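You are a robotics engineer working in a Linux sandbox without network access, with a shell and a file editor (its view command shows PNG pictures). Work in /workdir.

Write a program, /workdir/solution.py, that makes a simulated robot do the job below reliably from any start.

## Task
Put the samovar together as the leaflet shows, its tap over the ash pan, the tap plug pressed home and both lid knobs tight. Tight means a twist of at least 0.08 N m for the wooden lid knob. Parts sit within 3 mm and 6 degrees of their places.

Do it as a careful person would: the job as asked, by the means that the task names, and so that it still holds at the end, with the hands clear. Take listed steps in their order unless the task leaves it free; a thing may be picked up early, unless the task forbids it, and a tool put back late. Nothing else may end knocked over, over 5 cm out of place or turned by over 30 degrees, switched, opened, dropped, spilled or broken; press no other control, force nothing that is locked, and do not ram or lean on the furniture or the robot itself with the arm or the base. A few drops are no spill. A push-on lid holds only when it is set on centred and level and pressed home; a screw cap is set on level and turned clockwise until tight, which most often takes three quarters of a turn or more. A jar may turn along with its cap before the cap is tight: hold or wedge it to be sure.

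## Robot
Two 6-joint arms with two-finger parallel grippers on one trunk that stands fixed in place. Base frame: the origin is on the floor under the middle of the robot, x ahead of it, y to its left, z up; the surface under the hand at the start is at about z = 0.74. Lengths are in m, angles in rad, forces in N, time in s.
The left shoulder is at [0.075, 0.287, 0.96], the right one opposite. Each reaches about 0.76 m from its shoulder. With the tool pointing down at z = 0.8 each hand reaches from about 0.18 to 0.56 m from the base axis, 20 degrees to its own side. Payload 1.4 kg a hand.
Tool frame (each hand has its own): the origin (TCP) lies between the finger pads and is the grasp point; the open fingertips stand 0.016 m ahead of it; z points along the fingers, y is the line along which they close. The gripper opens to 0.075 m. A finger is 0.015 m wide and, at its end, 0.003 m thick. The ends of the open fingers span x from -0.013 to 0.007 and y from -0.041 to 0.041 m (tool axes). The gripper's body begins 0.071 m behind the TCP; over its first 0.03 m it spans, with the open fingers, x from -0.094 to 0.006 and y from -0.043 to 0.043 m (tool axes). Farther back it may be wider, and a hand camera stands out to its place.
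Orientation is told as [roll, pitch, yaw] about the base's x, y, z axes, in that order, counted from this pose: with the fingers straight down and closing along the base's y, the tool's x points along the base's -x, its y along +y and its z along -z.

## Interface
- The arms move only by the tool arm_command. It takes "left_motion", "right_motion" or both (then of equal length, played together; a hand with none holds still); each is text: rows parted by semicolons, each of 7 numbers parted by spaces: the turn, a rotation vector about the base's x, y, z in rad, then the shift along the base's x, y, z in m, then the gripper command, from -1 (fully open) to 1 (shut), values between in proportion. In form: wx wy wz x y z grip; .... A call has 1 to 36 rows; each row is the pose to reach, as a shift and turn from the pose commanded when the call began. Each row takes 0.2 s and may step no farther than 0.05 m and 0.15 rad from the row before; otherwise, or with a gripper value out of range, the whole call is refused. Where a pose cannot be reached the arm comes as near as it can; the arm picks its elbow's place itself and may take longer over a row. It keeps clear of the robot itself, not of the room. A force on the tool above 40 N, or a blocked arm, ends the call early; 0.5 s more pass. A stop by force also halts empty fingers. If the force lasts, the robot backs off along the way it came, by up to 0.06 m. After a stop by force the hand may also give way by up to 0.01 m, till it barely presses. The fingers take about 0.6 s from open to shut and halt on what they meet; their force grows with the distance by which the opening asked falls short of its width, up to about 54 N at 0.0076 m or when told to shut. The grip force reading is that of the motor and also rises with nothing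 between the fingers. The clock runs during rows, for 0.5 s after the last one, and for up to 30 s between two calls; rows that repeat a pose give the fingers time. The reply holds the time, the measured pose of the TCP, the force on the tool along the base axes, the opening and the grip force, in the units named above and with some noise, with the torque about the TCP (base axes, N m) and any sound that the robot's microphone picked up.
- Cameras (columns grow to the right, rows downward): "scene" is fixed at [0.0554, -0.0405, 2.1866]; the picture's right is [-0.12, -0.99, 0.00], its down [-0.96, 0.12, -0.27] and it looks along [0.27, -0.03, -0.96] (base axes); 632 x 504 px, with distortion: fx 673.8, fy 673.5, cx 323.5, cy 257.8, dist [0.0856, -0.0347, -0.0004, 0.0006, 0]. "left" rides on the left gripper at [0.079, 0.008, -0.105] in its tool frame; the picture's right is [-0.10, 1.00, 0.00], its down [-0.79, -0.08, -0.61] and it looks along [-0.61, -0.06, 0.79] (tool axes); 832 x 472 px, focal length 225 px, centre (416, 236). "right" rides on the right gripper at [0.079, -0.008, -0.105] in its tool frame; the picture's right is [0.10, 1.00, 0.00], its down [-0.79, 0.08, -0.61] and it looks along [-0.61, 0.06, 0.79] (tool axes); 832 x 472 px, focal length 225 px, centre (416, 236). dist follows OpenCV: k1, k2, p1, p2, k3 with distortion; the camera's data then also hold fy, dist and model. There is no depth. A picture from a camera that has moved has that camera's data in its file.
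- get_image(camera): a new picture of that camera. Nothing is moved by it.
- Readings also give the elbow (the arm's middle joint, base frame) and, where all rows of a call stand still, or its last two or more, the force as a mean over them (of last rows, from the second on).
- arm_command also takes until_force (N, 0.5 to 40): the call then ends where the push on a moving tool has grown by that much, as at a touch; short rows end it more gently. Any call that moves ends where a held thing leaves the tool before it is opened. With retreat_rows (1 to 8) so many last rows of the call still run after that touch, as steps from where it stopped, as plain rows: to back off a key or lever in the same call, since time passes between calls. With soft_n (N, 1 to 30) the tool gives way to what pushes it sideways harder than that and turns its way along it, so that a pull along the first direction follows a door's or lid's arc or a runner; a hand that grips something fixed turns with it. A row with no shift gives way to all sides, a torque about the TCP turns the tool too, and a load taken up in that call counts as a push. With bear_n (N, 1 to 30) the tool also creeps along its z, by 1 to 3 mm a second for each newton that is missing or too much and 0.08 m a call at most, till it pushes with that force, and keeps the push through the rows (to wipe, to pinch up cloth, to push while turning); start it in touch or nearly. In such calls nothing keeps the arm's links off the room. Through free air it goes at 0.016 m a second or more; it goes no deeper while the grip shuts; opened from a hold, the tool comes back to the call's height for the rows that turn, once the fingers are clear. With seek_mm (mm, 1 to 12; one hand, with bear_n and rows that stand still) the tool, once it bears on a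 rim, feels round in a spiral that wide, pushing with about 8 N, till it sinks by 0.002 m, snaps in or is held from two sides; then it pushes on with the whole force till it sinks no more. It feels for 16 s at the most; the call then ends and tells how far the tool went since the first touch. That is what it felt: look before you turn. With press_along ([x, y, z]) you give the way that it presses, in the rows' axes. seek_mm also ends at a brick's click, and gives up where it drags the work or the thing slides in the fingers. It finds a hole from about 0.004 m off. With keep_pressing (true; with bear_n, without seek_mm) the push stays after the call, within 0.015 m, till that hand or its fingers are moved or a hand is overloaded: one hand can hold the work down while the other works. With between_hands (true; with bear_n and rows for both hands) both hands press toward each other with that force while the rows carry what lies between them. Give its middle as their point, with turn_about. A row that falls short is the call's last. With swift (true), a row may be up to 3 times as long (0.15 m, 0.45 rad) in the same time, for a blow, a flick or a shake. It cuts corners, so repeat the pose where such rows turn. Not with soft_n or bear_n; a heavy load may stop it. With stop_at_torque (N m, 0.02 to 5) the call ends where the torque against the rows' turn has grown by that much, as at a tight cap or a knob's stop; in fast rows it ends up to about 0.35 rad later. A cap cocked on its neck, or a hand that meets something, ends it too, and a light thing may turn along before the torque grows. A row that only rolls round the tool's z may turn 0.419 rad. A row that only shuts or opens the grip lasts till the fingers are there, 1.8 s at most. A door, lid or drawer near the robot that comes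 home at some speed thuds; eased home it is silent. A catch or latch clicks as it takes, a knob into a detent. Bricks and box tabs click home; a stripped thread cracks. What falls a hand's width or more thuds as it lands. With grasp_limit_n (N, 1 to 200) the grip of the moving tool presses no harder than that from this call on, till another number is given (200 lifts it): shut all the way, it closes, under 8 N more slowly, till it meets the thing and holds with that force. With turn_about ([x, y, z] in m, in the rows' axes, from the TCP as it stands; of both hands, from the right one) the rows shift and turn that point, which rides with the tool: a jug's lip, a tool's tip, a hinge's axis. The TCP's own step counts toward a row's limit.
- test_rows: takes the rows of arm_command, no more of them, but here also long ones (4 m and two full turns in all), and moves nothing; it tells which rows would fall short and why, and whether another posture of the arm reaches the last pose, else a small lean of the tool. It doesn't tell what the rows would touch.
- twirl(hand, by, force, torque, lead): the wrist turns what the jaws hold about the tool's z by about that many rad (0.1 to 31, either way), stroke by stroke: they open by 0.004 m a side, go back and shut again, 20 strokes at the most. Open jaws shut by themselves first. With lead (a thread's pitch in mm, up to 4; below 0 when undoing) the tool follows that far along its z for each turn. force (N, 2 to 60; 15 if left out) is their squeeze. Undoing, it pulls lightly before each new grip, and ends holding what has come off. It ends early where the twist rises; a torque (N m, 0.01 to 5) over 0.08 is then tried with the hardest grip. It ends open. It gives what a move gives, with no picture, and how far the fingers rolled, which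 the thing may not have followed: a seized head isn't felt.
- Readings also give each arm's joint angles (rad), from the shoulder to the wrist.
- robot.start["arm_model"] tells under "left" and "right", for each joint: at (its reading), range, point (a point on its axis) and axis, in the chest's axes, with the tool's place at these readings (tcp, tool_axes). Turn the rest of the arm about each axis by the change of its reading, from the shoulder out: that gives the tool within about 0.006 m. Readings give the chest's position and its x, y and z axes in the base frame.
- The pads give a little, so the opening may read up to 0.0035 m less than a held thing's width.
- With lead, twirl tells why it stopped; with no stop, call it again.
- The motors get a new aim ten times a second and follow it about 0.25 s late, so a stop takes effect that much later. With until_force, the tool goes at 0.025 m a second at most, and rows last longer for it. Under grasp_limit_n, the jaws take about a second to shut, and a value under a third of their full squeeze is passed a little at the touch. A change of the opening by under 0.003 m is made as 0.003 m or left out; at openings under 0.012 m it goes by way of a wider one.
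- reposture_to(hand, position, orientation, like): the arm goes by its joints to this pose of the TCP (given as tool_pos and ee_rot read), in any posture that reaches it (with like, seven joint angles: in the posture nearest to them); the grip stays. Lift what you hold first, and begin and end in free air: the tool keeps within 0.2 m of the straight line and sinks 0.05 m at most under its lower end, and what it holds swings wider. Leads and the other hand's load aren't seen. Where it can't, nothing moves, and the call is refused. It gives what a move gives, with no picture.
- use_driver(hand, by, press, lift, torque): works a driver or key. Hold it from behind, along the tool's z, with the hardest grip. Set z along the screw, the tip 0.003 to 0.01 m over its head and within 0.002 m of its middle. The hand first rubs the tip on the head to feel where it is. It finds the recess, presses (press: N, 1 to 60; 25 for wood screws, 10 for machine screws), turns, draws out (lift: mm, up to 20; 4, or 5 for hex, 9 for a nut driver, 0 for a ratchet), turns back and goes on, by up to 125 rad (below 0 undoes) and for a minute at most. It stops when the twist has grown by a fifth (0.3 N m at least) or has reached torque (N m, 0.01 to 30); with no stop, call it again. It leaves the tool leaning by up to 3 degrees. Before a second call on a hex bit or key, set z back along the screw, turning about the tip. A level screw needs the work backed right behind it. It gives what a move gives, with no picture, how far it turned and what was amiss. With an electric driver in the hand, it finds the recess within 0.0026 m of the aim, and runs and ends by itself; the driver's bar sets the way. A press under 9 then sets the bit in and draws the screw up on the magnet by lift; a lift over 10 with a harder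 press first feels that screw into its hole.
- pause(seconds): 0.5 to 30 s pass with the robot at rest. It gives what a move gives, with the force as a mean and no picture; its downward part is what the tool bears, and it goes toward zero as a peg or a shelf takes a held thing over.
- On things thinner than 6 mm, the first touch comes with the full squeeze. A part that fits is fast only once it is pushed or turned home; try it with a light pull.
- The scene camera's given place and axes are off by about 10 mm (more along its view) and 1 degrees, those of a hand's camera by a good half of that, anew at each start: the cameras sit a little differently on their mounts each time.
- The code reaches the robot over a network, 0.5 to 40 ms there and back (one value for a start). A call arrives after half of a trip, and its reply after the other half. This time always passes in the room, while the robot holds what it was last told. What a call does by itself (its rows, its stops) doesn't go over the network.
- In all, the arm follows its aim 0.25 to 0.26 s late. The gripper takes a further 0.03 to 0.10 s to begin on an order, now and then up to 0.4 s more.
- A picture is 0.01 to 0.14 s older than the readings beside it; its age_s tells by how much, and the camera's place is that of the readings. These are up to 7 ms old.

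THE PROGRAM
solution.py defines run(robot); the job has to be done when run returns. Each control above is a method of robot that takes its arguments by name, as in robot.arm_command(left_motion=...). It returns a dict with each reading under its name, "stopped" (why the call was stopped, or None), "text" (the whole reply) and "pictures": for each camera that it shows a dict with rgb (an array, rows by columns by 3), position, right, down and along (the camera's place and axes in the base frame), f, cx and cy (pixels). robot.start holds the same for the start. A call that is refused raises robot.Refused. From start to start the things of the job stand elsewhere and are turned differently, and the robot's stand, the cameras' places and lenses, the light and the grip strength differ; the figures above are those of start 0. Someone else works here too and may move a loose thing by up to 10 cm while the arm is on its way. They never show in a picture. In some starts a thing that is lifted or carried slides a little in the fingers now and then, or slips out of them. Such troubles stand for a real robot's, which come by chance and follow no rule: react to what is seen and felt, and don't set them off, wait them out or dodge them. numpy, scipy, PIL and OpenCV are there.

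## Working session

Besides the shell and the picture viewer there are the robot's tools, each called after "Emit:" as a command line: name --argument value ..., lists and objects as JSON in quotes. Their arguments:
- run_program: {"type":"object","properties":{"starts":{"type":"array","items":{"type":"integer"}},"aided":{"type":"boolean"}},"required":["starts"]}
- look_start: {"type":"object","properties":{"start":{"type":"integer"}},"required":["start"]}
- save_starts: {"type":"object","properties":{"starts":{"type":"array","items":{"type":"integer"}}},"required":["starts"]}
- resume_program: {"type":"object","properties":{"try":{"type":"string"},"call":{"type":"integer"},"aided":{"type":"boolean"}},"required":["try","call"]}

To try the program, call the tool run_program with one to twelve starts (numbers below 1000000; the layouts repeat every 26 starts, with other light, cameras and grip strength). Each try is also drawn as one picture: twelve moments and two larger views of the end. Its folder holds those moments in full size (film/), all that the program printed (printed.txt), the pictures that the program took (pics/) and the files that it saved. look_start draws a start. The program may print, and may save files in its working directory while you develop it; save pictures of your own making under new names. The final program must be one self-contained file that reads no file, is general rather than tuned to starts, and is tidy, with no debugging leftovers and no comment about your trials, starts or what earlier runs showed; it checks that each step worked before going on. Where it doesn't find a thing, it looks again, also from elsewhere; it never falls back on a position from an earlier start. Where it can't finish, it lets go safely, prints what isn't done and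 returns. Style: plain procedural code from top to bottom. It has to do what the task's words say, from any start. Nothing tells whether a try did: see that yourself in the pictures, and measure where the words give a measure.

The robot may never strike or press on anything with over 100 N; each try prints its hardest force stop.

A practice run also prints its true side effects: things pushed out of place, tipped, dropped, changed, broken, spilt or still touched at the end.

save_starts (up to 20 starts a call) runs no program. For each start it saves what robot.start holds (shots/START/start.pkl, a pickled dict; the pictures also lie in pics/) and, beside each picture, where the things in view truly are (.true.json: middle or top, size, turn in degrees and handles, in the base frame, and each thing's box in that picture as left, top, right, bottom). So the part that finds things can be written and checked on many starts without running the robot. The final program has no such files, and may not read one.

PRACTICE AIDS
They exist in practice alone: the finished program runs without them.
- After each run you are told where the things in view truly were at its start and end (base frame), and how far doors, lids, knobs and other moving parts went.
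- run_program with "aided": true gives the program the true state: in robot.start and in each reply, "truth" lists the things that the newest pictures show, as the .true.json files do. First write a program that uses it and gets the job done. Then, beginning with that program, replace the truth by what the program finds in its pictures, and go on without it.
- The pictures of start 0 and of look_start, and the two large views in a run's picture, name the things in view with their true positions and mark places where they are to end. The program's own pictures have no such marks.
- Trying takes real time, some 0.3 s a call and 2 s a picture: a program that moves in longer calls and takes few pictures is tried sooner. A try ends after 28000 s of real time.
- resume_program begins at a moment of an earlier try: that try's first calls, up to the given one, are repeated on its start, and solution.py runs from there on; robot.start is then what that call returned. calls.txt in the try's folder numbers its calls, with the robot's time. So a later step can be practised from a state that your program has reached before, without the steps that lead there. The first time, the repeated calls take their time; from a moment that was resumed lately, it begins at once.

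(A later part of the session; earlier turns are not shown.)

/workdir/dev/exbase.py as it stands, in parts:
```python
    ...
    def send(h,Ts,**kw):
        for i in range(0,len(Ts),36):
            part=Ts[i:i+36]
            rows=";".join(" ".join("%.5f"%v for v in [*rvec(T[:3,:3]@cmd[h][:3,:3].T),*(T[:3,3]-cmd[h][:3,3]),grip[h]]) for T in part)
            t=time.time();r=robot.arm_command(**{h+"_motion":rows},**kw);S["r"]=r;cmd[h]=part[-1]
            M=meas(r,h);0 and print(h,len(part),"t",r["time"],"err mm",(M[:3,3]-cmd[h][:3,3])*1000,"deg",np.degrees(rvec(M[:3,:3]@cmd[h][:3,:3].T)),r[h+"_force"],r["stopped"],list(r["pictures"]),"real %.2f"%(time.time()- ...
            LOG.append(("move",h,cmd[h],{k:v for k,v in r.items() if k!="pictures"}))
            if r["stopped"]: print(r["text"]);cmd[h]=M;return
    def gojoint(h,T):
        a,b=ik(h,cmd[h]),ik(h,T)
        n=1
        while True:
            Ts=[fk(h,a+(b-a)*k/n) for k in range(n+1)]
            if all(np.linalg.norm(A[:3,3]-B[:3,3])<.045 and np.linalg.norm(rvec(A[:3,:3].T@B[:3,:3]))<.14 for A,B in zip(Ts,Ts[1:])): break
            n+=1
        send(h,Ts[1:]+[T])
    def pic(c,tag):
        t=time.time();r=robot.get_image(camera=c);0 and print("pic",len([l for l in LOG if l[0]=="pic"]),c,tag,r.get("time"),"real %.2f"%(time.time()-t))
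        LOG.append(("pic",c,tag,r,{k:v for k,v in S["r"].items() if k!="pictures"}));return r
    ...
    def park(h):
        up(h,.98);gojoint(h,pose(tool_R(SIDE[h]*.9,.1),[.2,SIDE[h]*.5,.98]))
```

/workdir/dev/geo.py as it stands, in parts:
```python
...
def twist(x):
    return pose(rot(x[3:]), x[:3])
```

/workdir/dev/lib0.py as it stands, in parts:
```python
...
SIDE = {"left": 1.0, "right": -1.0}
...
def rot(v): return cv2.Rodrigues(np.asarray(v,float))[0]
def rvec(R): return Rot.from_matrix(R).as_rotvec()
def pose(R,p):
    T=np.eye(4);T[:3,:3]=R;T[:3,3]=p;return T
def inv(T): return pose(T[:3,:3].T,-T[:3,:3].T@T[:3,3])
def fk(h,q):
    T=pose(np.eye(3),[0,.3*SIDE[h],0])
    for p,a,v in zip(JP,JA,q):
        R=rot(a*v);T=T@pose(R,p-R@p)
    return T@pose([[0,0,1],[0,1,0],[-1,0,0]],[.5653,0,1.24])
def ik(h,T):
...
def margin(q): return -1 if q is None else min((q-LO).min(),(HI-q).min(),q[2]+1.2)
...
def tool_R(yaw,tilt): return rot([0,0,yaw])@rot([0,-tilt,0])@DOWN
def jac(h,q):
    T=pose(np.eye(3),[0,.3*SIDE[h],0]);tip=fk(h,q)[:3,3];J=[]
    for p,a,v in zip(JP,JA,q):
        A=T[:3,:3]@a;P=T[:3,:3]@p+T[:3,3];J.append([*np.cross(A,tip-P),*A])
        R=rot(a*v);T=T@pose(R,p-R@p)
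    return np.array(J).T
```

View /tmp/a.png

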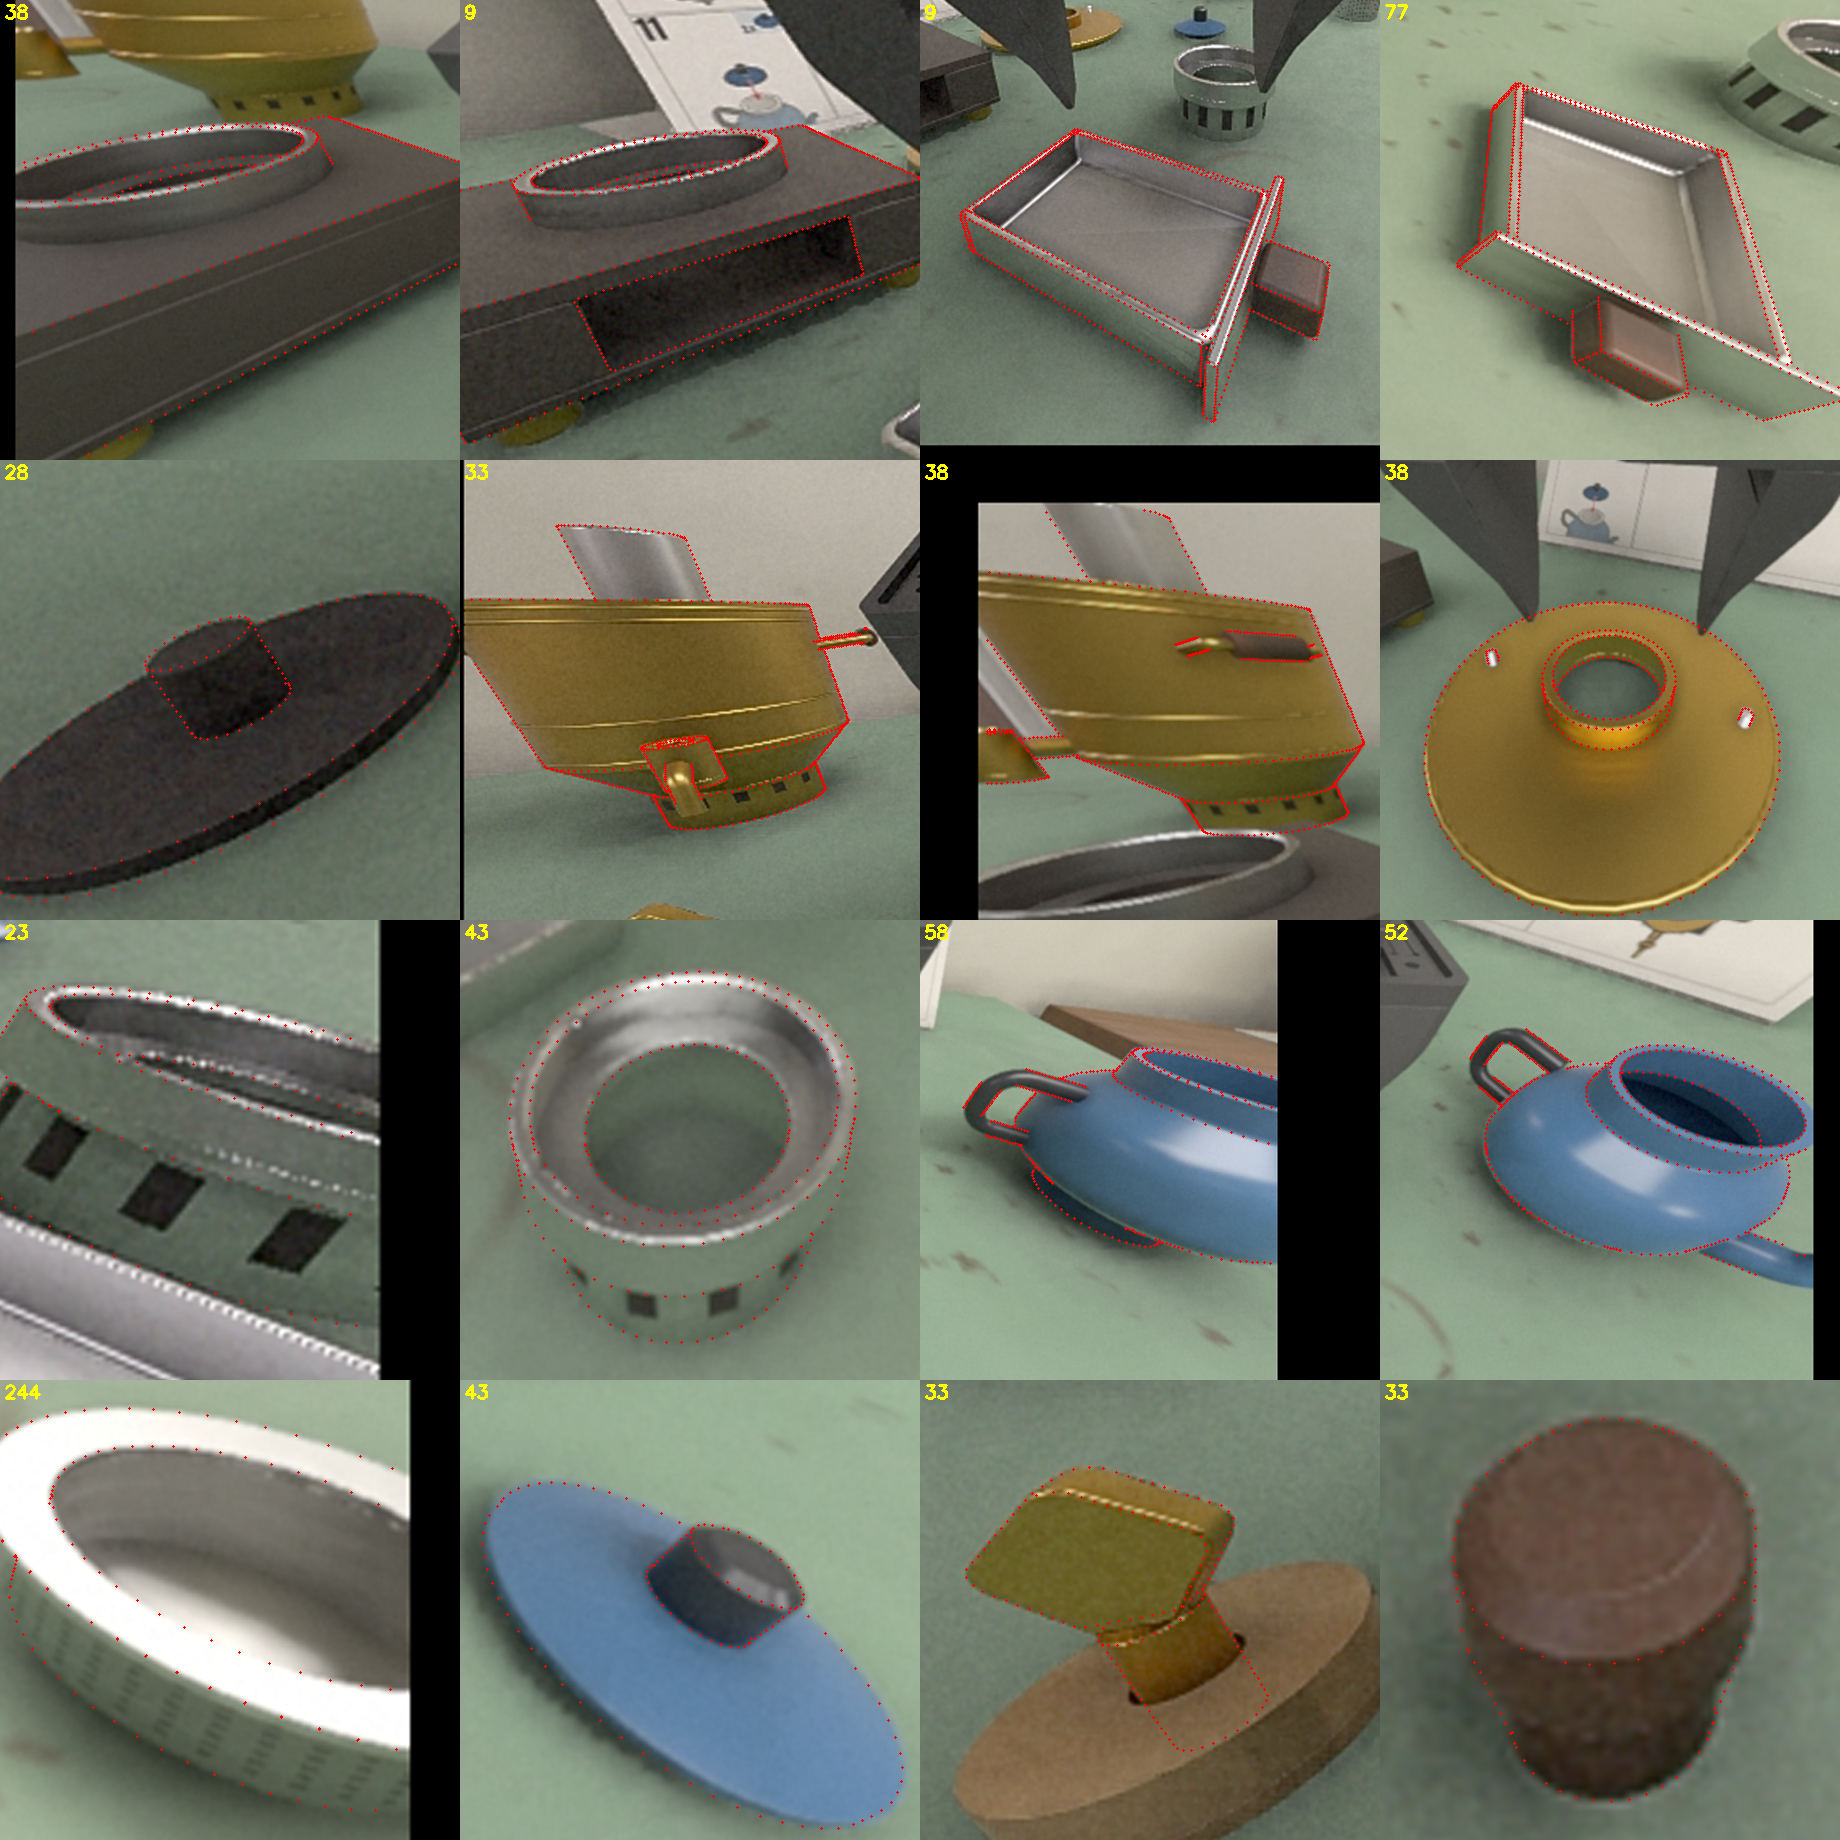

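```bash
cd /workdir/dev; echo 'export OMP_NUM_THREADS=1 OPENBLAS_NUM_THREADS=1' > env.sh; . ./env.sh; cat > k1.py <<'E'
from geo import *
np.set_printoptions(precision=1,formatter={'float':lambda x:'%5.1f'%x},linewidth=220)
V=pickle.load(open('/tmp/V.pkl','rb'))
def grav(h,q):
    J=jac(h,q);T=fk(h,q);w=-.12*T[:3,2]-.04*T[:3,0];return -(J[:3].T+np.cross(J[3:].T,w))[:,2]
for name,use in [('joint',[0,1]),('tool',[1,2]),('j+t',[0,1,2]),('j+t+lash',[0,1,2,3]),('j+lash+sag',[0,1,3,4]),('j+t+lash+sag',[0,1,2,3,4]),('t+lash+sag',[1,2,3,4]),('all',[0,1,2,3,4,5])]:
  print(name)
  for key in sorted({(v['run'],v['h']) for v in V}):
    G=[v for v in V if (v['run'],v['h'])==key and v['score']>.45];h=key[1]
    for v in G: v['q']=ik(h,v['M']);v['g']=grav(h,v['q']);v['s']=np.clip((ik(h,v['cmd'])-v['q'])/[.005,.02,.012,.015,.015,.015],-1,1);v['W']=np.linalg.cholesky(np.linalg.inv(np.linalg.inv(v['info']+np.eye(6))*9+np.diag([.0005]*3+[.002]*3)**2)).T
    K=inv(G[0]['M'])@G[0]['C0'];K[:3,3]=np.mean([(inv(v['M'])@v['C0'])[:3,3] for v in G],0)
    sig=np.array([[.03]*6,[.005]*3+[.006]*3,[.005]*3+[.05]*3,[.005]*6,[.05]*6,[.01]*6])
    def errs(z):
        x=np.zeros((6,6));x[use]=z.reshape(-1,6)*sig[use];o=[]
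        for v in G:
            D=inv(v['C'])@fk(h,v['q']+x[0]+x[3]*v['s']+x[4]*v['g']+x[5]*v['q'])@twist(x[2])@K@twist(x[1]);o.append(np.r_[D[:3,3],rvec(D[:3,:3])])
        return np.array(o)
    r=least_squares(lambda z:np.r_[np.concatenate([v['W']@e for v,e in zip(G,errs(z))]),z],np.zeros(6*len(use)),max_nfev=6,loss='soft_l1',f_scale=2)
    print(' ',key[0][4:],h[0],'cost %4.0f'%r.cost,np.median(np.abs(errs(r.x)),0)*1480, (r.x*sig[use].ravel()*1e3) if name=='j+t+lash+sag' else '')
E
python3 k1.py
```

```text
joint
  start0 l cost  849 [  4.9   3.4   3.1   7.4   9.2   4.4] 
  start0 r cost  920 [  4.7   6.0   6.0   6.3   5.0   9.5] 
  start1 l cost  189 [  2.8   2.3   1.9   7.2   8.6   4.6] 
  start1 r cost  200 [  2.6   1.6   1.0   4.8   8.6   5.7] 
  start14 l cost  586 [  8.9   3.7   3.4  12.9   9.2   6.3] 
  start14 r cost  466 [  2.5   3.4   3.1   8.9   4.9   8.6] 
  start5 l cost  482 [  2.9   2.9   1.7  10.8   7.4   6.6] 
  start5 r cost  190 [  2.2   3.3   1.8  12.6   9.2  10.9] 
tool
  start0 l cost 1624 [  8.2   3.7   3.6   9.9  10.1  10.7] 
  start0 r cost 1866 [ 10.3   6.4   4.8  24.2  13.5  13.0] 
  start1 l cost  352 [  3.4   3.4   2.0  11.8  20.2  10.3] 
  start1 r cost  342 [  3.1   2.0   1.4   8.0  14.1   7.9] 
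  start14 l cost  925 [  5.7   4.7   3.0  19.5  27.1  19.4] 
  start14 r cost 1459 [  5.9   4.5   4.3  31.1  40.4  35.1] 
  start5 l cost 1511 [  2.2   5.0   2.1  25.6  22.6  20.7] 
  start5 r cost  226 [  1.6   1.3   1.8   7.2   7.7   9.2] 
j+t
  start0 l cost  849 [  7.0   3.4   2.3   8.2  10.1   5.8] 
  start0 r cost 1086 [  8.8   4.8   6.4   8.6  11.8  13.0] 
  start1 l cost  188 [  2.8   2.3   2.0   7.2   8.7   4.5] 
  start1 r cost  196 [  3.0   1.8   1.1   5.5   8.6   5.7] 
  start14 l cost  449 [  5.2   2.9   2.2   4.9   8.6   6.3] 
  start14 r cost  460 [  2.4   3.4   3.5   8.9   4.6   8.7] 
  start5 l cost  473 [  3.2   3.6   1.9  12.3   7.6   6.4] 
  start5 r cost  168 [  1.9   2.7   1.7  11.9   8.7   9.3] 
j+t+lash
  start0 l cost  792 [  6.7   2.9   2.9   7.4   6.3   5.5] 
  start0 r cost 1038 [  9.6   4.1   6.5   7.7   7.0   7.8] 
  start1 l cost  104 [  2.1   1.8   1.4   7.1   3.9   5.6] 
  start1 r cost  108 [  2.7   1.6   0.7   5.7   6.3   2.8] 
  start14 l cost  368 [  5.5   2.5   2.0   4.5   5.7   4.5] 
  start14 r cost  322 [  2.1   3.4   2.4   6.4   4.7   5.8] 
  start5 l cost  357 [  2.5   3.2   1.5  11.7   5.8   9.1] 
  start5 r cost  144 [  1.8   2.9   1.5  11.4   5.7  10.7] 
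j+lash+sag
  start0 l cost  677 [  5.3   3.3   2.6   7.1   4.0   3.7] 
  start0 r cost 1143 [  7.7   4.7   5.0   7.2   6.2  20.4] 
  start1 l cost  100 [  1.8   1.4   1.5   7.3   3.1   6.4] 
  start1 r cost  104 [  2.5   1.2   0.8   5.3   5.6   2.9] 
  start14 l cost  567 [  9.3   4.0   3.3  12.9   8.1   6.2] 
  start14 r cost  312 [  2.0   2.8   2.7   6.4   5.7   6.4] 
  start5 l cost  428 [  2.5   2.1   1.7  11.2   5.7   9.3] 
  start5 r cost  149 [  1.8   2.7   1.5  10.9   6.8  11.5] 
j+t+lash+sag
  start0 l cost  616 [  5.5   3.0   2.7   4.0   4.2   3.3] [  4.4 -54.3  42.2 -62.5  37.5   2.4  -1.1   0.7  -3.4  -0.2  -0.2   0.2   1.7  -0.9  -3.2  -4.9  -9.0  11.3  -1.9   0.6  -1.2  -2.0  -3.0  -4.3  -0.0  45.3  52.7  22.5  -1.3   0.1]
  start0 r cost 1039 [  8.8   3.9   6.1   6.1   7.0   7.6] [ -2.1  41.4 -39.4  70.2  10.0 -12.4  -2.9   0.4  -0.8   0.3  -0.4  -0.3  -0.2  -2.9  -0.8   8.7  23.3 -21.4  -4.7  -1.7  -0.2  -0.6   1.3  -1.7  -0.0  14.9 -19.0   3.5   0.7  -0.0]
  start1 l cost   99 [  2.0   1.5   1.5   7.3   3.1   6.4] [ -3.6 -21.3  28.5 -23.3  -4.1   2.5   3.2   0.4   0.6  -0.1   0.7  -0.0  -1.0   3.1   0.2  -6.8  -1.0  -6.2  -2.1  -0.1  -0.2  -2.5  -4.1  -4.7  -0.0  27.7 -38.0  27.6  22.6  -0.2]
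  start1 r cost   96 [  2.4   1.4   0.9   5.8   5.8   2.5] [ -2.5 -21.4  17.0 -16.5  -8.5  -2.1   0.4  -2.2   6.3   0.4   0.2  -0.0  -1.5   0.6   6.7  -5.6  -1.1  -8.4  -1.4  -0.5   0.5  -2.3  -3.8  -5.9  -0.0  28.6 -13.2  -6.9  40.1   7.4]
  start14 l cost  327 [  5.4   2.5   2.2   3.1   7.6   4.6] [  6.2 -29.6  18.5 -30.4  22.1 -18.6  -5.2  -0.1   2.5  -0.1  -0.9  -0.4  -1.1  -5.3   2.0  12.7  -7.7 -27.8  -0.6  -0.8  -1.6  -2.2  -4.6  -3.5   0.0  42.7   0.5  -8.4   1.2   0.1]
  start14 r cost  305 [  2.2   2.6   2.6   7.6   4.4   6.1] [ 12.0  50.8 -57.0  35.0  46.7  11.7   2.0   2.5  -4.9  -0.3   0.2   0.3   0.9   1.9  -5.8  -0.4  10.2  24.3  -6.6  -1.2   0.4  -1.6  -3.6  -3.7   0.0 -34.3  80.0  49.6  39.6  -5.5]
  start5 l cost  453 [  2.8   2.2   1.5   8.3   8.7  12.1] [ -5.3   2.8  -1.4  15.8 -39.5  -2.6  -0.8   1.0  -3.1  -0.0  -0.1  -0.0   1.1  -0.7  -3.1  -5.9  12.5  -4.1  -3.0  -0.9   1.6  -0.9  -1.3  -0.9   0.0   5.3   2.9   4.9   0.1   0.0]
  start5 r cost  141 [  1.5   2.9   1.4  10.5   5.9  10.7] [ -2.7   2.6  -2.4  -2.0  -9.9 -11.4   0.2   2.9   5.3  -0.6   0.2  -0.5  -5.7   0.8   2.0  13.1  -6.7 -36.9  -3.0  -0.3   0.4  -0.9  -0.7  -2.2   0.0  18.7  -2.4  -0.8  12.2  -2.7]
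t+lash+sag
  start0 l cost 1421 [  8.7   3.8   3.3  12.2  13.9  10.3] 
  start0 r cost 1506 [ 10.0   5.2  10.0  10.9   7.0   8.3] 
  start1 l cost  157 [  3.5   3.2   1.8   8.5   9.2   8.4] 
  start1 r cost  172 [  3.6   1.5   1.6   4.7   8.3   4.8] 
  start14 l cost  589 [  7.8   3.0   3.0  15.9  13.0  11.5] 
  start14 r cost 1064 [  5.9   4.3   5.2  31.5  17.6  15.2] 
  start5 l cost 1107 [  2.9   7.5   3.0  36.1  17.4  19.2] 
  start5 r cost  179 [  1.9   2.0   1.5   8.3   7.5   9.4] 
all
  start0 l cost  525 [  4.2   2.4   2.0   9.8   6.7   4.8] 
  start0 r cost  985 [  9.3   3.9   5.5  11.9   8.4  10.8] 
  start1 l cost   88 [  1.8   1.2   1.4   6.6   4.2   5.0] 
  start1 r cost   75 [  2.3   1.2   0.7   5.6   5.9   3.2] 
  start14 l cost  171 [  1.9   2.1   2.2   5.5   6.3   3.1] 
  start14 r cost  204 [  2.4   1.9   1.2   8.0   7.5   8.5] 
  start5 l cost  424 [  2.9   2.2   1.5   9.1   8.7  12.5] 
  start5 r cost  125 [  2.1   3.0   1.0   9.1   4.9  11.9] 
```

```bash
cd /workdir/dev; . ./env.sh; cat > k2.py <<'E'
from geo import *
import sys
np.set_printoptions(precision=1,formatter={'float':lambda x:'%5.1f'%x},linewidth=250)
V=pickle.load(open('/tmp/V.pkl','rb'))
for v in V: v.pop('rgb')
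def grav(h,q):
    J=jac(h,q);T=fk(h,q);w=-.12*T[:3,2]-.04*T[:3,0];return -(J[:3].T+np.cross(J[3:].T,w))[:,2]
SIG=dict(j=[.03]*6,m=[.005]*3+[.006]*3,t=[.0001]*3+[.05]*3,l=[.005]*6,g=[.05]*6,s=[.01]*6,b=[.01]*3+[.02]*3,w=[.0001]*3+[.04]*3,c=[.02]*6,d=[.02]*6,e=[.02]*6,f=[.02]*6,p=[.03]*6)
def fit(G,name,show):
    h=G[0]['h']
    for v in G: v['q']=ik(h,v['M']);v['g']=grav(h,v['q']);v['s']=np.clip((ik(h,v['cmd'])-v['q'])/[.005,.02,.012,.015,.015,.015],-1,1);v['W']=np.linalg.cholesky(np.linalg.inv(np.linalg.inv(v['info']+np.eye(6))*4+np.diag([.0005]*3+[.002]*3)**2)).T
    K=inv(G[0]['M'])@G[0]['C0'];K[:3,3]=np.mean([(inv(v['M'])@v['C0'])[:3,3] for v in G],0)
    sig=np.array([SIG[c] for c in name])
    def errs(z):
        x={c:np.zeros(6) for c in SIG};x.update(zip(name,z.reshape(-1,6)*sig));o=[]
        for v in G:
            q=v['q'];T=twist(x['b'])@fk(h,q+x['j']+x['l']*v['s']+x['g']*v['g']+x['s']*q+x['c']*np.cos(q)+x['d']*np.sin(q)+x['e']*np.cos(2*q)+x['f']*np.sin(2*q));T[:3,:3]=rot(x['w'][3:])@T[:3,:3]
            if 'p' in name: T[:3,3]+=jac(h,q)[:3]@x['p']
            D=inv(v['C'])@T@twist(x['t'])@K@twist(x['m']);o.append(np.r_[D[:3,3],rvec(D[:3,:3])])
        return np.array(o)
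    f=lambda z:np.concatenate([v['W']@e for v,e in zip(G,errs(z))]);z=np.zeros(sig.size)
    for it in range(2):
        r=f(z);J=np.array([(f(z+1e-3*e)-r)/1e-3 for e in np.eye(len(z))]).T;w=np.ones(len(r))
        for k in range(10):
            d=-np.linalg.solve(J.T@(J*w[:,None])+np.eye(len(z)),J.T@(w*r)+z);w=1/np.sqrt(1+(r+J@d)**2/4)
        z=z+d
    c=(4*(np.sqrt(1+f(z)**2/4)-1)).sum()+z@z/2
    if show: print('\n ',G[0]['run'][4:],h[0],np.median(np.abs(errs(z)),0)*1480,*(z.reshape(-1,6)*sig*1e3),end='')
    print(' %4.0f'%c,end='');return errs(z)
if __name__=='__main__':
 for name in sys.argv[1:]:
  print('%10s'%name,end='')
  for key in sorted({(v['run'],v['h']) for v in V}): fit([v for v in V if (v['run'],v['h'])==key and v['score']>.45],name.rstrip('!'),'!' in name)
  print()
E
python3 k2.py jm jml jmlt jmlg jmls jmlb jmlw jmlp jmlcd jmlef jmlcdef jmlgbtw
```

```text
        jm  922 1028  247  245  538  559  557  220
       jml  827  887  151  137  436  396  424  194
      jmlt  825  887  150  136  434  394  423  190
      jmlg  701  840  144  132  345  374  419  187
      jmls  526  760  127  107  224  271  361  168
      jmlb  178  353   61   61   67   56   47   37
      jmlw  706  860  119  133  434  353  271  110
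      jmlp  623  794  144  133  373  371  412  181
     jmlcd  519  663  125  106  215  264  356  160
     jmlef  533  655  126  108  218  258  357  162
   jmlcdef  511  643  123  105  211  254  349  154
   jmlgbtw  137  315   55   58   52   45   37   29
```

```bash
cd /workdir/dev; . ./env.sh; python3 k2.py jmlb! mlb mlbt mlbtw jmlbg jmlbs jmlbt jmlbw jmlbp jmlbef
```

```text
     jmlb!
  start0 l [  0.5   0.5   0.7   2.8   2.5   2.1] [  3.0  18.4  -6.5 -53.3  41.0  17.6] [ -3.8  -0.6  -6.8  -7.5   3.0   4.0] [ -3.4  -0.8  -0.5  -1.1  -3.4  -3.8] [ -4.2   2.4   2.7  -0.7  -7.7   6.9]  178
  start0 r [  1.4   1.2   0.6   3.6   1.7   4.2] [-17.5   7.5 -23.2 120.3  16.6 -30.6] [ -5.3   0.3  -4.2   1.5   0.1  -0.3] [ -4.8  -2.6  -1.6  -4.5  -1.2  -2.6] [ 22.2  -2.5 -15.7  -5.4  -7.8  18.0]  353
  start1 l [  0.7   0.8   0.5   2.3   2.9   2.0] [  7.4   8.9   9.4 -24.8  -2.7  -0.9] [  6.5   0.5   1.6  -0.6   5.0   2.3] [ -2.2  -0.3  -0.5  -2.3  -4.2  -5.0] [  8.5  -1.0  -1.6  -0.5 -15.5  -7.2]   61
  start1 r [  0.5   0.5   0.4   3.0   3.3   2.1] [ -2.8   7.9  -4.6 -15.5  -8.7  -8.8] [  0.4  -5.1  13.0   0.0   5.3   3.5] [ -2.7  -0.3   0.6  -2.4  -4.3  -6.2] [  2.2  -2.6  -1.9  -1.7  -7.9   0.7]   61
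  start14 l [  0.7   0.8   0.5   3.8   2.7   3.1] [  0.4  12.6  -9.2 -35.2  28.7 -47.4] [ -8.5  -1.3   7.7  -2.8  -6.3  -5.3] [ -2.9  -0.7   0.0  -1.9  -4.2  -4.7] [ -3.1   7.1  -1.0   2.3  -6.2   5.6]   67
  start14 r [  1.4   0.8   0.6   2.7   3.3   2.7] [ -9.1  16.9  -0.1  37.7  46.8  30.6] [  2.1   4.9 -10.4   5.9   0.9   1.8] [ -2.5  -1.1  -0.1  -1.5  -3.4  -5.6] [ 16.3   3.6  -2.1   0.6 -12.3  16.4]   56
  start5 l [  0.9   1.3   0.5   4.4   2.3   2.0] [ 12.4  22.1   3.8  27.2 -38.3 -13.8] [  0.7   3.6  -8.9   6.9   1.7   0.4] [ -3.0  -1.2  -0.1  -0.8  -3.1  -2.1] [ 25.2   0.6  -5.0   0.1 -27.1 -24.2]   47
  start5 r [  1.0   0.7   0.6   3.1   3.2   2.3] [-17.6  22.4  -0.4  -2.4 -11.8 -48.0] [  2.1   5.4  10.5  -7.2  -6.9  -8.3] [ -3.4  -1.4  -0.5  -1.0  -2.9  -1.8] [ 16.3  -0.3  -3.7  -1.8 -21.2  11.5]   37
       mlb 1225 1709  142  195  708  924  942  197
      mlbt 1214 1662  141  193  649  915  934  167
     mlbtw  886 1360  108  151  552  797  816  126
     jmlbg  140  320   56   59   56   46   38   33
     jmlbs  152  303   50   50   54   42   36   31
     jmlbt  177  352   61   60   66   55   46   33
     jmlbw  175  335   60   60   67   54   45   35
     jmlbp  173  293   59   60   66   54   44   35
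    jmlbef  146  288   48   51   51   42   34   30
```

```bash
cd /workdir/dev; cp exbase.py ex4.py; cat >> ex4.py <<'E'
    n=int(os.getcwd().split("start")[-1])
    def polar(h,az,d,z,yaw,tilt):
        s=SIDE[h];return pose(tool_R(s*(az+yaw),tilt),[.06+d*np.cos(az),s*(.3+d*np.sin(az)),z])
    SURVEY=[(-.7,.27,1.0,.7,0),(-.55,.42,1.0,.55,.3),(-.2,.5,.99,-.3,.55),(.2,.48,.99,-.1,.5),(.3,.33,1.0,-1.5,.2),(.2,.25,1.05,-.2,.3),(-.2,.3,1.0,1.4,.3),(.5,.24,.99,-.5,0)]
    park("right")
    for h in SIDE:
        for a in SURVEY:
            T=polar(h,*a);gojoint(h,T);pic(h,"survey")
        gojoint(h,polar(h,.2,.48,1.05,0,.9))
        for g in (-1,-.4,.2,.7,1,-1):
            grip[h]=g;send(h,[cmd[h]]*2);pic(h,"grip")
        park(h)
    pic("scene","s")
    if n==2:
        gojoint("left",pose(tool_R(0,.2),[.33,.13,1.0]))
        for y,z,x,yaw in ((-.08,1.1,.33,1.57),(-.08,1.13,.42,1.8),(-.08,1.1,.25,1.3)):
            T=pose(tool_R(yaw,1.1),[x,y,z])
            if margin(ik("right",T))>0: gojoint("right",T);pic("right","hand")
        park("right")
    if n==10:
        c=[t for t in th if t["name"]=="samovar firebox"][0]["centre"];h="left";grip[h]=.9
        R=tool_R(-.5,.35);gojoint(h,pose(R,[c[0]-.1,c[1]+.05,.98]));gojoint(h,pose(R,[c[0],c[1],.85]));gojoint(h,pose(R,[c[0],c[1],.787]));pic(h,"push")
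        for k in range(8):
            gojoint(h,pose(R,[c[0]-.015*(k+1),c[1],.795]));print(S["r"]["left_force"],S["r"]["left_tool_pos"])
        pic(h,"push");park(h);pic("scene","s")
    pickle.dump(LOG,open("log.pkl","wb"))
E
cat lib0.py ex4.py > ../solution.py; python3 -c "
from lib0 import *
def polar(h,az,d,z,yaw,tilt):
    s=SIDE[h];return pose(tool_R(s*(az+yaw),tilt),[.06+d*np.cos(az),s*(.3+d*np.sin(az)),z])
for a in [(-.7,.27,1.0,.7,0),(-.55,.42,1.0,.55,.3),(-.2,.5,.99,-.3,.55),(.2,.48,.99,-.1,.5),(.3,.33,1.0,-1.5,.2),(.2,.25,1.05,-.2,.3),(-.2,.3,1.0,1.4,.3),(.5,.24,.99,-.5,0),(.2,.48,1.05,0,.9)]: q=ik('left',polar('left',*a));print(q,margin(q))
print(ik('left',pose(tool_R(-.5,.35),[.53,.03,.85])),ik('left',pose(tool_R(-.5,.35),[.43,.08,.98])))
"
```

```text
[-0.6069  0.1269  0.0402  1.4037 -0.     -0.6069] 0.1322751728253302
[-0.559   0.5086 -0.4795  1.2853 -0.1574 -0.5386] 0.25071105341160727
[-0.1678  0.5895 -0.506   0.962   0.1713  0.2861] 0.5739693128895759
[ 0.2093  0.5321 -0.4294  0.9706  0.0523  0.096 ] 0.5653958418446716
[ 0.2696  0.2242 -0.0966  1.4227  0.199   1.4675] 0.11333625198326147
[ 0.2058 -0.1529  0.1046  1.3252  0.0604  0.1969] 0.2108413939998801
[-0.2234  0.0923  0.0569  1.3762 -0.2966 -1.4167] 0.1597612867629683
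[ 0.4244  0.0275  0.1873  1.356  -0.      0.4244] 0.18000075252304493
[ 0.2     0.18    0.0042  0.4866 -0.     -0.    ] 1.0494223812245376
[-0.5221  1.048  -0.8039  0.9768 -0.0076 -0.0207] [-0.5378  0.4651 -0.3237  1.0796 -0.013  -0.0355]
```

Emit:
run_program --starts '[2,10,17,21]' --aided true

```text
start 2: the program ran to its end; ended at 81 s after 72 calls; force stops 0; side effects: none; picture: runs/008_start2/film.png
truly, at the start (base frame, m): samovar firebox middle [0.542, 0.034, 0.768], turned -153.0 degrees; ash pan middle [0.388, 0.063, 0.752], turned -11.0 degrees; fire grate middle [0.397, 0.238, 0.75], turned 41.0 degrees; brass boiler middle [0.683, 0.406, 0.826], turned 68.0 degrees; boiler lid middle [0.522, -0.17, 0.751], turned -171.0 degrees; teapot crown middle [0.286, -0.018, 0.759], turned 18.0 degrees; enamel teapot middle [0.499, -0.379, 0.778], turned 149.0 degrees; tea strainer middle [0.386, -0.2, 0.756], turned 69.0 degrees; enamel teapot lid middle [0.329, -0.364, 0.754], turned -136.0 degrees; tap plug middle [0.296, 0.217, 0.769], turned -59.0 degrees; wooden lid knob middle [0.244, 0.109, 0.751], turned 145.0 degrees; wooden lid knob middle [0.289, 0.435, 0.751], turned 135.0 degrees; key block middle [0.296, 0.217, 0.748], turned -59.0 degrees
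truly, at the end (base frame, m): ash pan middle [0.388, 0.063, 0.752], turned -11.0 degrees; brass boiler middle [0.683, 0.406, 0.826], turned 68.0 degrees; boiler lid middle [0.522, -0.17, 0.751], turned -171.0 degrees; teapot crown middle [0.286, -0.018, 0.759], turned 18.0 degrees; enamel teapot middle [0.499, -0.379, 0.778], turned 149.0 degrees; tea strainer middle [0.386, -0.2, 0.756], turned 69.0 degrees; enamel teapot lid middle [0.329, -0.364, 0.754], turned -136.0 degrees; tap plug middle [0.296, 0.217, 0.769], turned -59.0 degrees; wooden lid knob middle [0.244, 0.109, 0.751], turned 145.0 degrees; key block middle [0.296, 0.217, 0.748], turned -59.0 degrees
/workdir/runs/008_start2 2

start 10: the program ran to its end; ended at 85 s after 81 calls; force stops 0; side effects: none; picture: runs/008_start10/film.png
truly, at the start (base frame, m): samovar firebox middle [0.531, 0.025, 0.768], turned -90.0 degrees; ash pan middle [0.329, 0.067, 0.752], turned 100.0 degrees; fire grate middle [0.554, 0.507, 0.75], turned -21.0 degrees; brass boiler middle [0.632, 0.23, 0.826], turned -90.0 degrees; boiler lid middle [0.469, -0.188, 0.751], turned -83.0 degrees; teapot crown middle [0.643, 0.008, 0.759], turned 177.0 degrees; enamel teapot middle [0.535, -0.399, 0.778], turned 170.0 degrees; tea strainer middle [0.318, -0.082, 0.756], turned -57.0 degrees; enamel teapot lid middle [0.326, -0.35, 0.754], turned 76.0 degrees; tap plug middle [0.465, 0.393, 0.769], turned -72.0 degrees; wooden lid knob middle [0.495, -0.071, 0.751], turned 100.0 degrees; wooden lid knob middle [0.299, 0.189, 0.751], turned -13.0 degrees; key block middle [0.465, 0.393, 0.748], turned -72.0 degrees
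truly, at the end (base frame, m): samovar firebox middle [0.473, 0.028, 0.768], turned -87.0 degrees; ash pan middle [0.329, 0.067, 0.752], turned 100.0 degrees; fire grate middle [0.554, 0.507, 0.75], turned -21.0 degrees; brass boiler middle [0.632, 0.23, 0.826], turned -90.0 degrees; boiler lid middle [0.469, -0.188, 0.751], turned -83.0 degrees; teapot crown middle [0.643, 0.008, 0.759], turned 177.0 degrees; enamel teapot middle [0.535, -0.399, 0.778], turned 170.0 degrees; tea strainer middle [0.318, -0.082, 0.756], turned -57.0 degrees; enamel teapot lid middle [0.326, -0.35, 0.754], turned 76.0 degrees; tap plug middle [0.465, 0.393, 0.769], turned -72.0 degrees; wooden lid knob middle [0.495, -0.071, 0.751], turned 100.0 degrees; wooden lid knob middle [0.299, 0.189, 0.751], turned -13.0 degrees; key block middle [0.465, 0.393, 0.748], turned -72.0 degrees
/workdir/runs/008_start10 2
[15.0, -7.9, 0.0] [0.5204, 0.021, 0.787]
[16.2, -7.1, -2.5] [0.5173, 0.022, 0.7887]
[14.8, -5.9, -1.9] [0.5098, 0.0229, 0.7924]
[13.4, -4.7, -1.6] [0.4968, 0.0236, 0.7939]
[14.1, -5.3, -1.8] [0.4869, 0.0233, 0.7975]
[13.5, -4.7, -0.9] [0.4764, 0.0225, 0.8007]
[12.3, -3.9, -0.5] [0.4648, 0.0214, 0.8046]
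[13.2, -3.7, 0.7] [0.4534, 0.0201, 0.8077]

start 17: the program ran to its end; ended at 67 s after 65 calls; force stops 0; side effects: none; picture: runs/008_start17/film.png
truly, at the start (base frame, m): samovar firebox middle [0.506, 0.115, 0.768], turned -63.0 degrees; ash pan middle [0.482, 0.388, 0.752], turned -87.0 degrees; fire grate middle [0.605, 0.593, 0.75], turned 173.0 degrees; brass boiler middle [0.689, 0.334, 0.826], turned -91.0 degrees; boiler lid middle [0.621, -0.067, 0.751], turned -168.0 degrees; teapot crown middle [0.373, -0.269, 0.759], turned -8.0 degrees; enamel teapot middle [0.552, -0.29, 0.778], turned -106.0 degrees; tea strainer middle [0.374, 0.052, 0.756], turned 161.0 degrees; enamel teapot lid middle [0.381, -0.112, 0.754], turned -15.0 degrees; tap plug middle [0.364, 0.346, 0.769], turned -91.0 degrees; wooden lid knob middle [0.428, 0.249, 0.751], turned 22.0 degrees; wooden lid knob middle [0.631, 0.509, 0.751], turned 35.0 degrees; key block middle [0.364, 0.346, 0.748], turned -91.0 degrees
truly, at the end (base frame, m): samovar firebox middle [0.506, 0.115, 0.768], turned -63.0 degrees; ash pan middle [0.482, 0.388, 0.752], turned -87.0 degrees; fire grate middle [0.605, 0.593, 0.75], turned 173.0 degrees; brass boiler middle [0.689, 0.334, 0.826], turned -91.0 degrees; boiler lid middle [0.621, -0.067, 0.751], turned -168.0 degrees; teapot crown middle [0.373, -0.269, 0.759], turned -8.0 degrees; enamel teapot middle [0.552, -0.29, 0.778], turned -106.0 degrees; tea strainer middle [0.374, 0.052, 0.756], turned 161.0 degrees; enamel teapot lid middle [0.381, -0.112, 0.754], turned -15.0 degrees; tap plug middle [0.364, 0.346, 0.769], turned -91.0 degrees; wooden lid knob middle [0.428, 0.249, 0.751], turned 22.0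 degrees; wooden lid knob middle [0.631, 0.509, 0.751], turned 35.0 degrees; key block middle [0.364, 0.346, 0.748], turned -91.0 degrees
/workdir/runs/008_start17 2

start 21: the program ran to its end; ended at 65 s after 65 calls; force stops 0; side effects: none; picture: runs/008_start21/film.png
truly, at the start (base frame, m): samovar firebox middle [0.604, -0.021, 0.768], turned -98.0 degrees; ash pan middle [0.387, 0.186, 0.752], turned -115.0 degrees; fire grate middle [0.449, 0.48, 0.75], turned 145.0 degrees; brass boiler middle [0.605, 0.18, 0.826], turned -92.0 degrees; boiler lid middle [0.509, -0.224, 0.751], turned 23.0 degrees; teapot crown middle [0.474, 0.019, 0.759], turned 166.0 degrees; enamel teapot middle [0.532, -0.414, 0.778], turned -156.0 degrees; tea strainer middle [0.313, -0.215, 0.756], turned -152.0 degrees; enamel teapot lid middle [0.359, -0.096, 0.754], turned -26.0 degrees; tap plug middle [0.475, 0.371, 0.769], turned -77.0 degrees; wooden lid knob middle [0.288, -0.045, 0.751], turned 69.0 degrees; wooden lid knob middle [0.696, 0.314, 0.751], turned 101.0 degrees; key block middle [0.475, 0.371, 0.748], turned -77.0 degrees
truly, at the end (base frame, m): samovar firebox middle [0.604, -0.021, 0.768], turned -98.0 degrees; ash pan middle [0.387, 0.186, 0.752], turned -115.0 degrees; fire grate middle [0.449, 0.48, 0.75], turned 145.0 degrees; brass boiler middle [0.605, 0.18, 0.826], turned -92.0 degrees; boiler lid middle [0.509, -0.224, 0.751], turned 23.0 degrees; teapot crown middle [0.474, 0.019, 0.759], turned 166.0 degrees; enamel teapot middle [0.532, -0.414, 0.778], turned -156.0 degrees; tea strainer middle [0.313, -0.215, 0.756], turned -152.0 degrees; enamel teapot lid middle [0.359, -0.096, 0.754], turned -26.0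 degrees; tap plug middle [0.475, 0.371, 0.769], turned -77.0 degrees; wooden lid knob middle [0.288, -0.045, 0.751], turned 69.0 degrees; wooden lid knob middle [0.696, 0.314, 0.751], turned 101.0 degrees; key block middle [0.475, 0.371, 0.748], turned -77.0 degrees
/workdir/runs/008_start21 2
```

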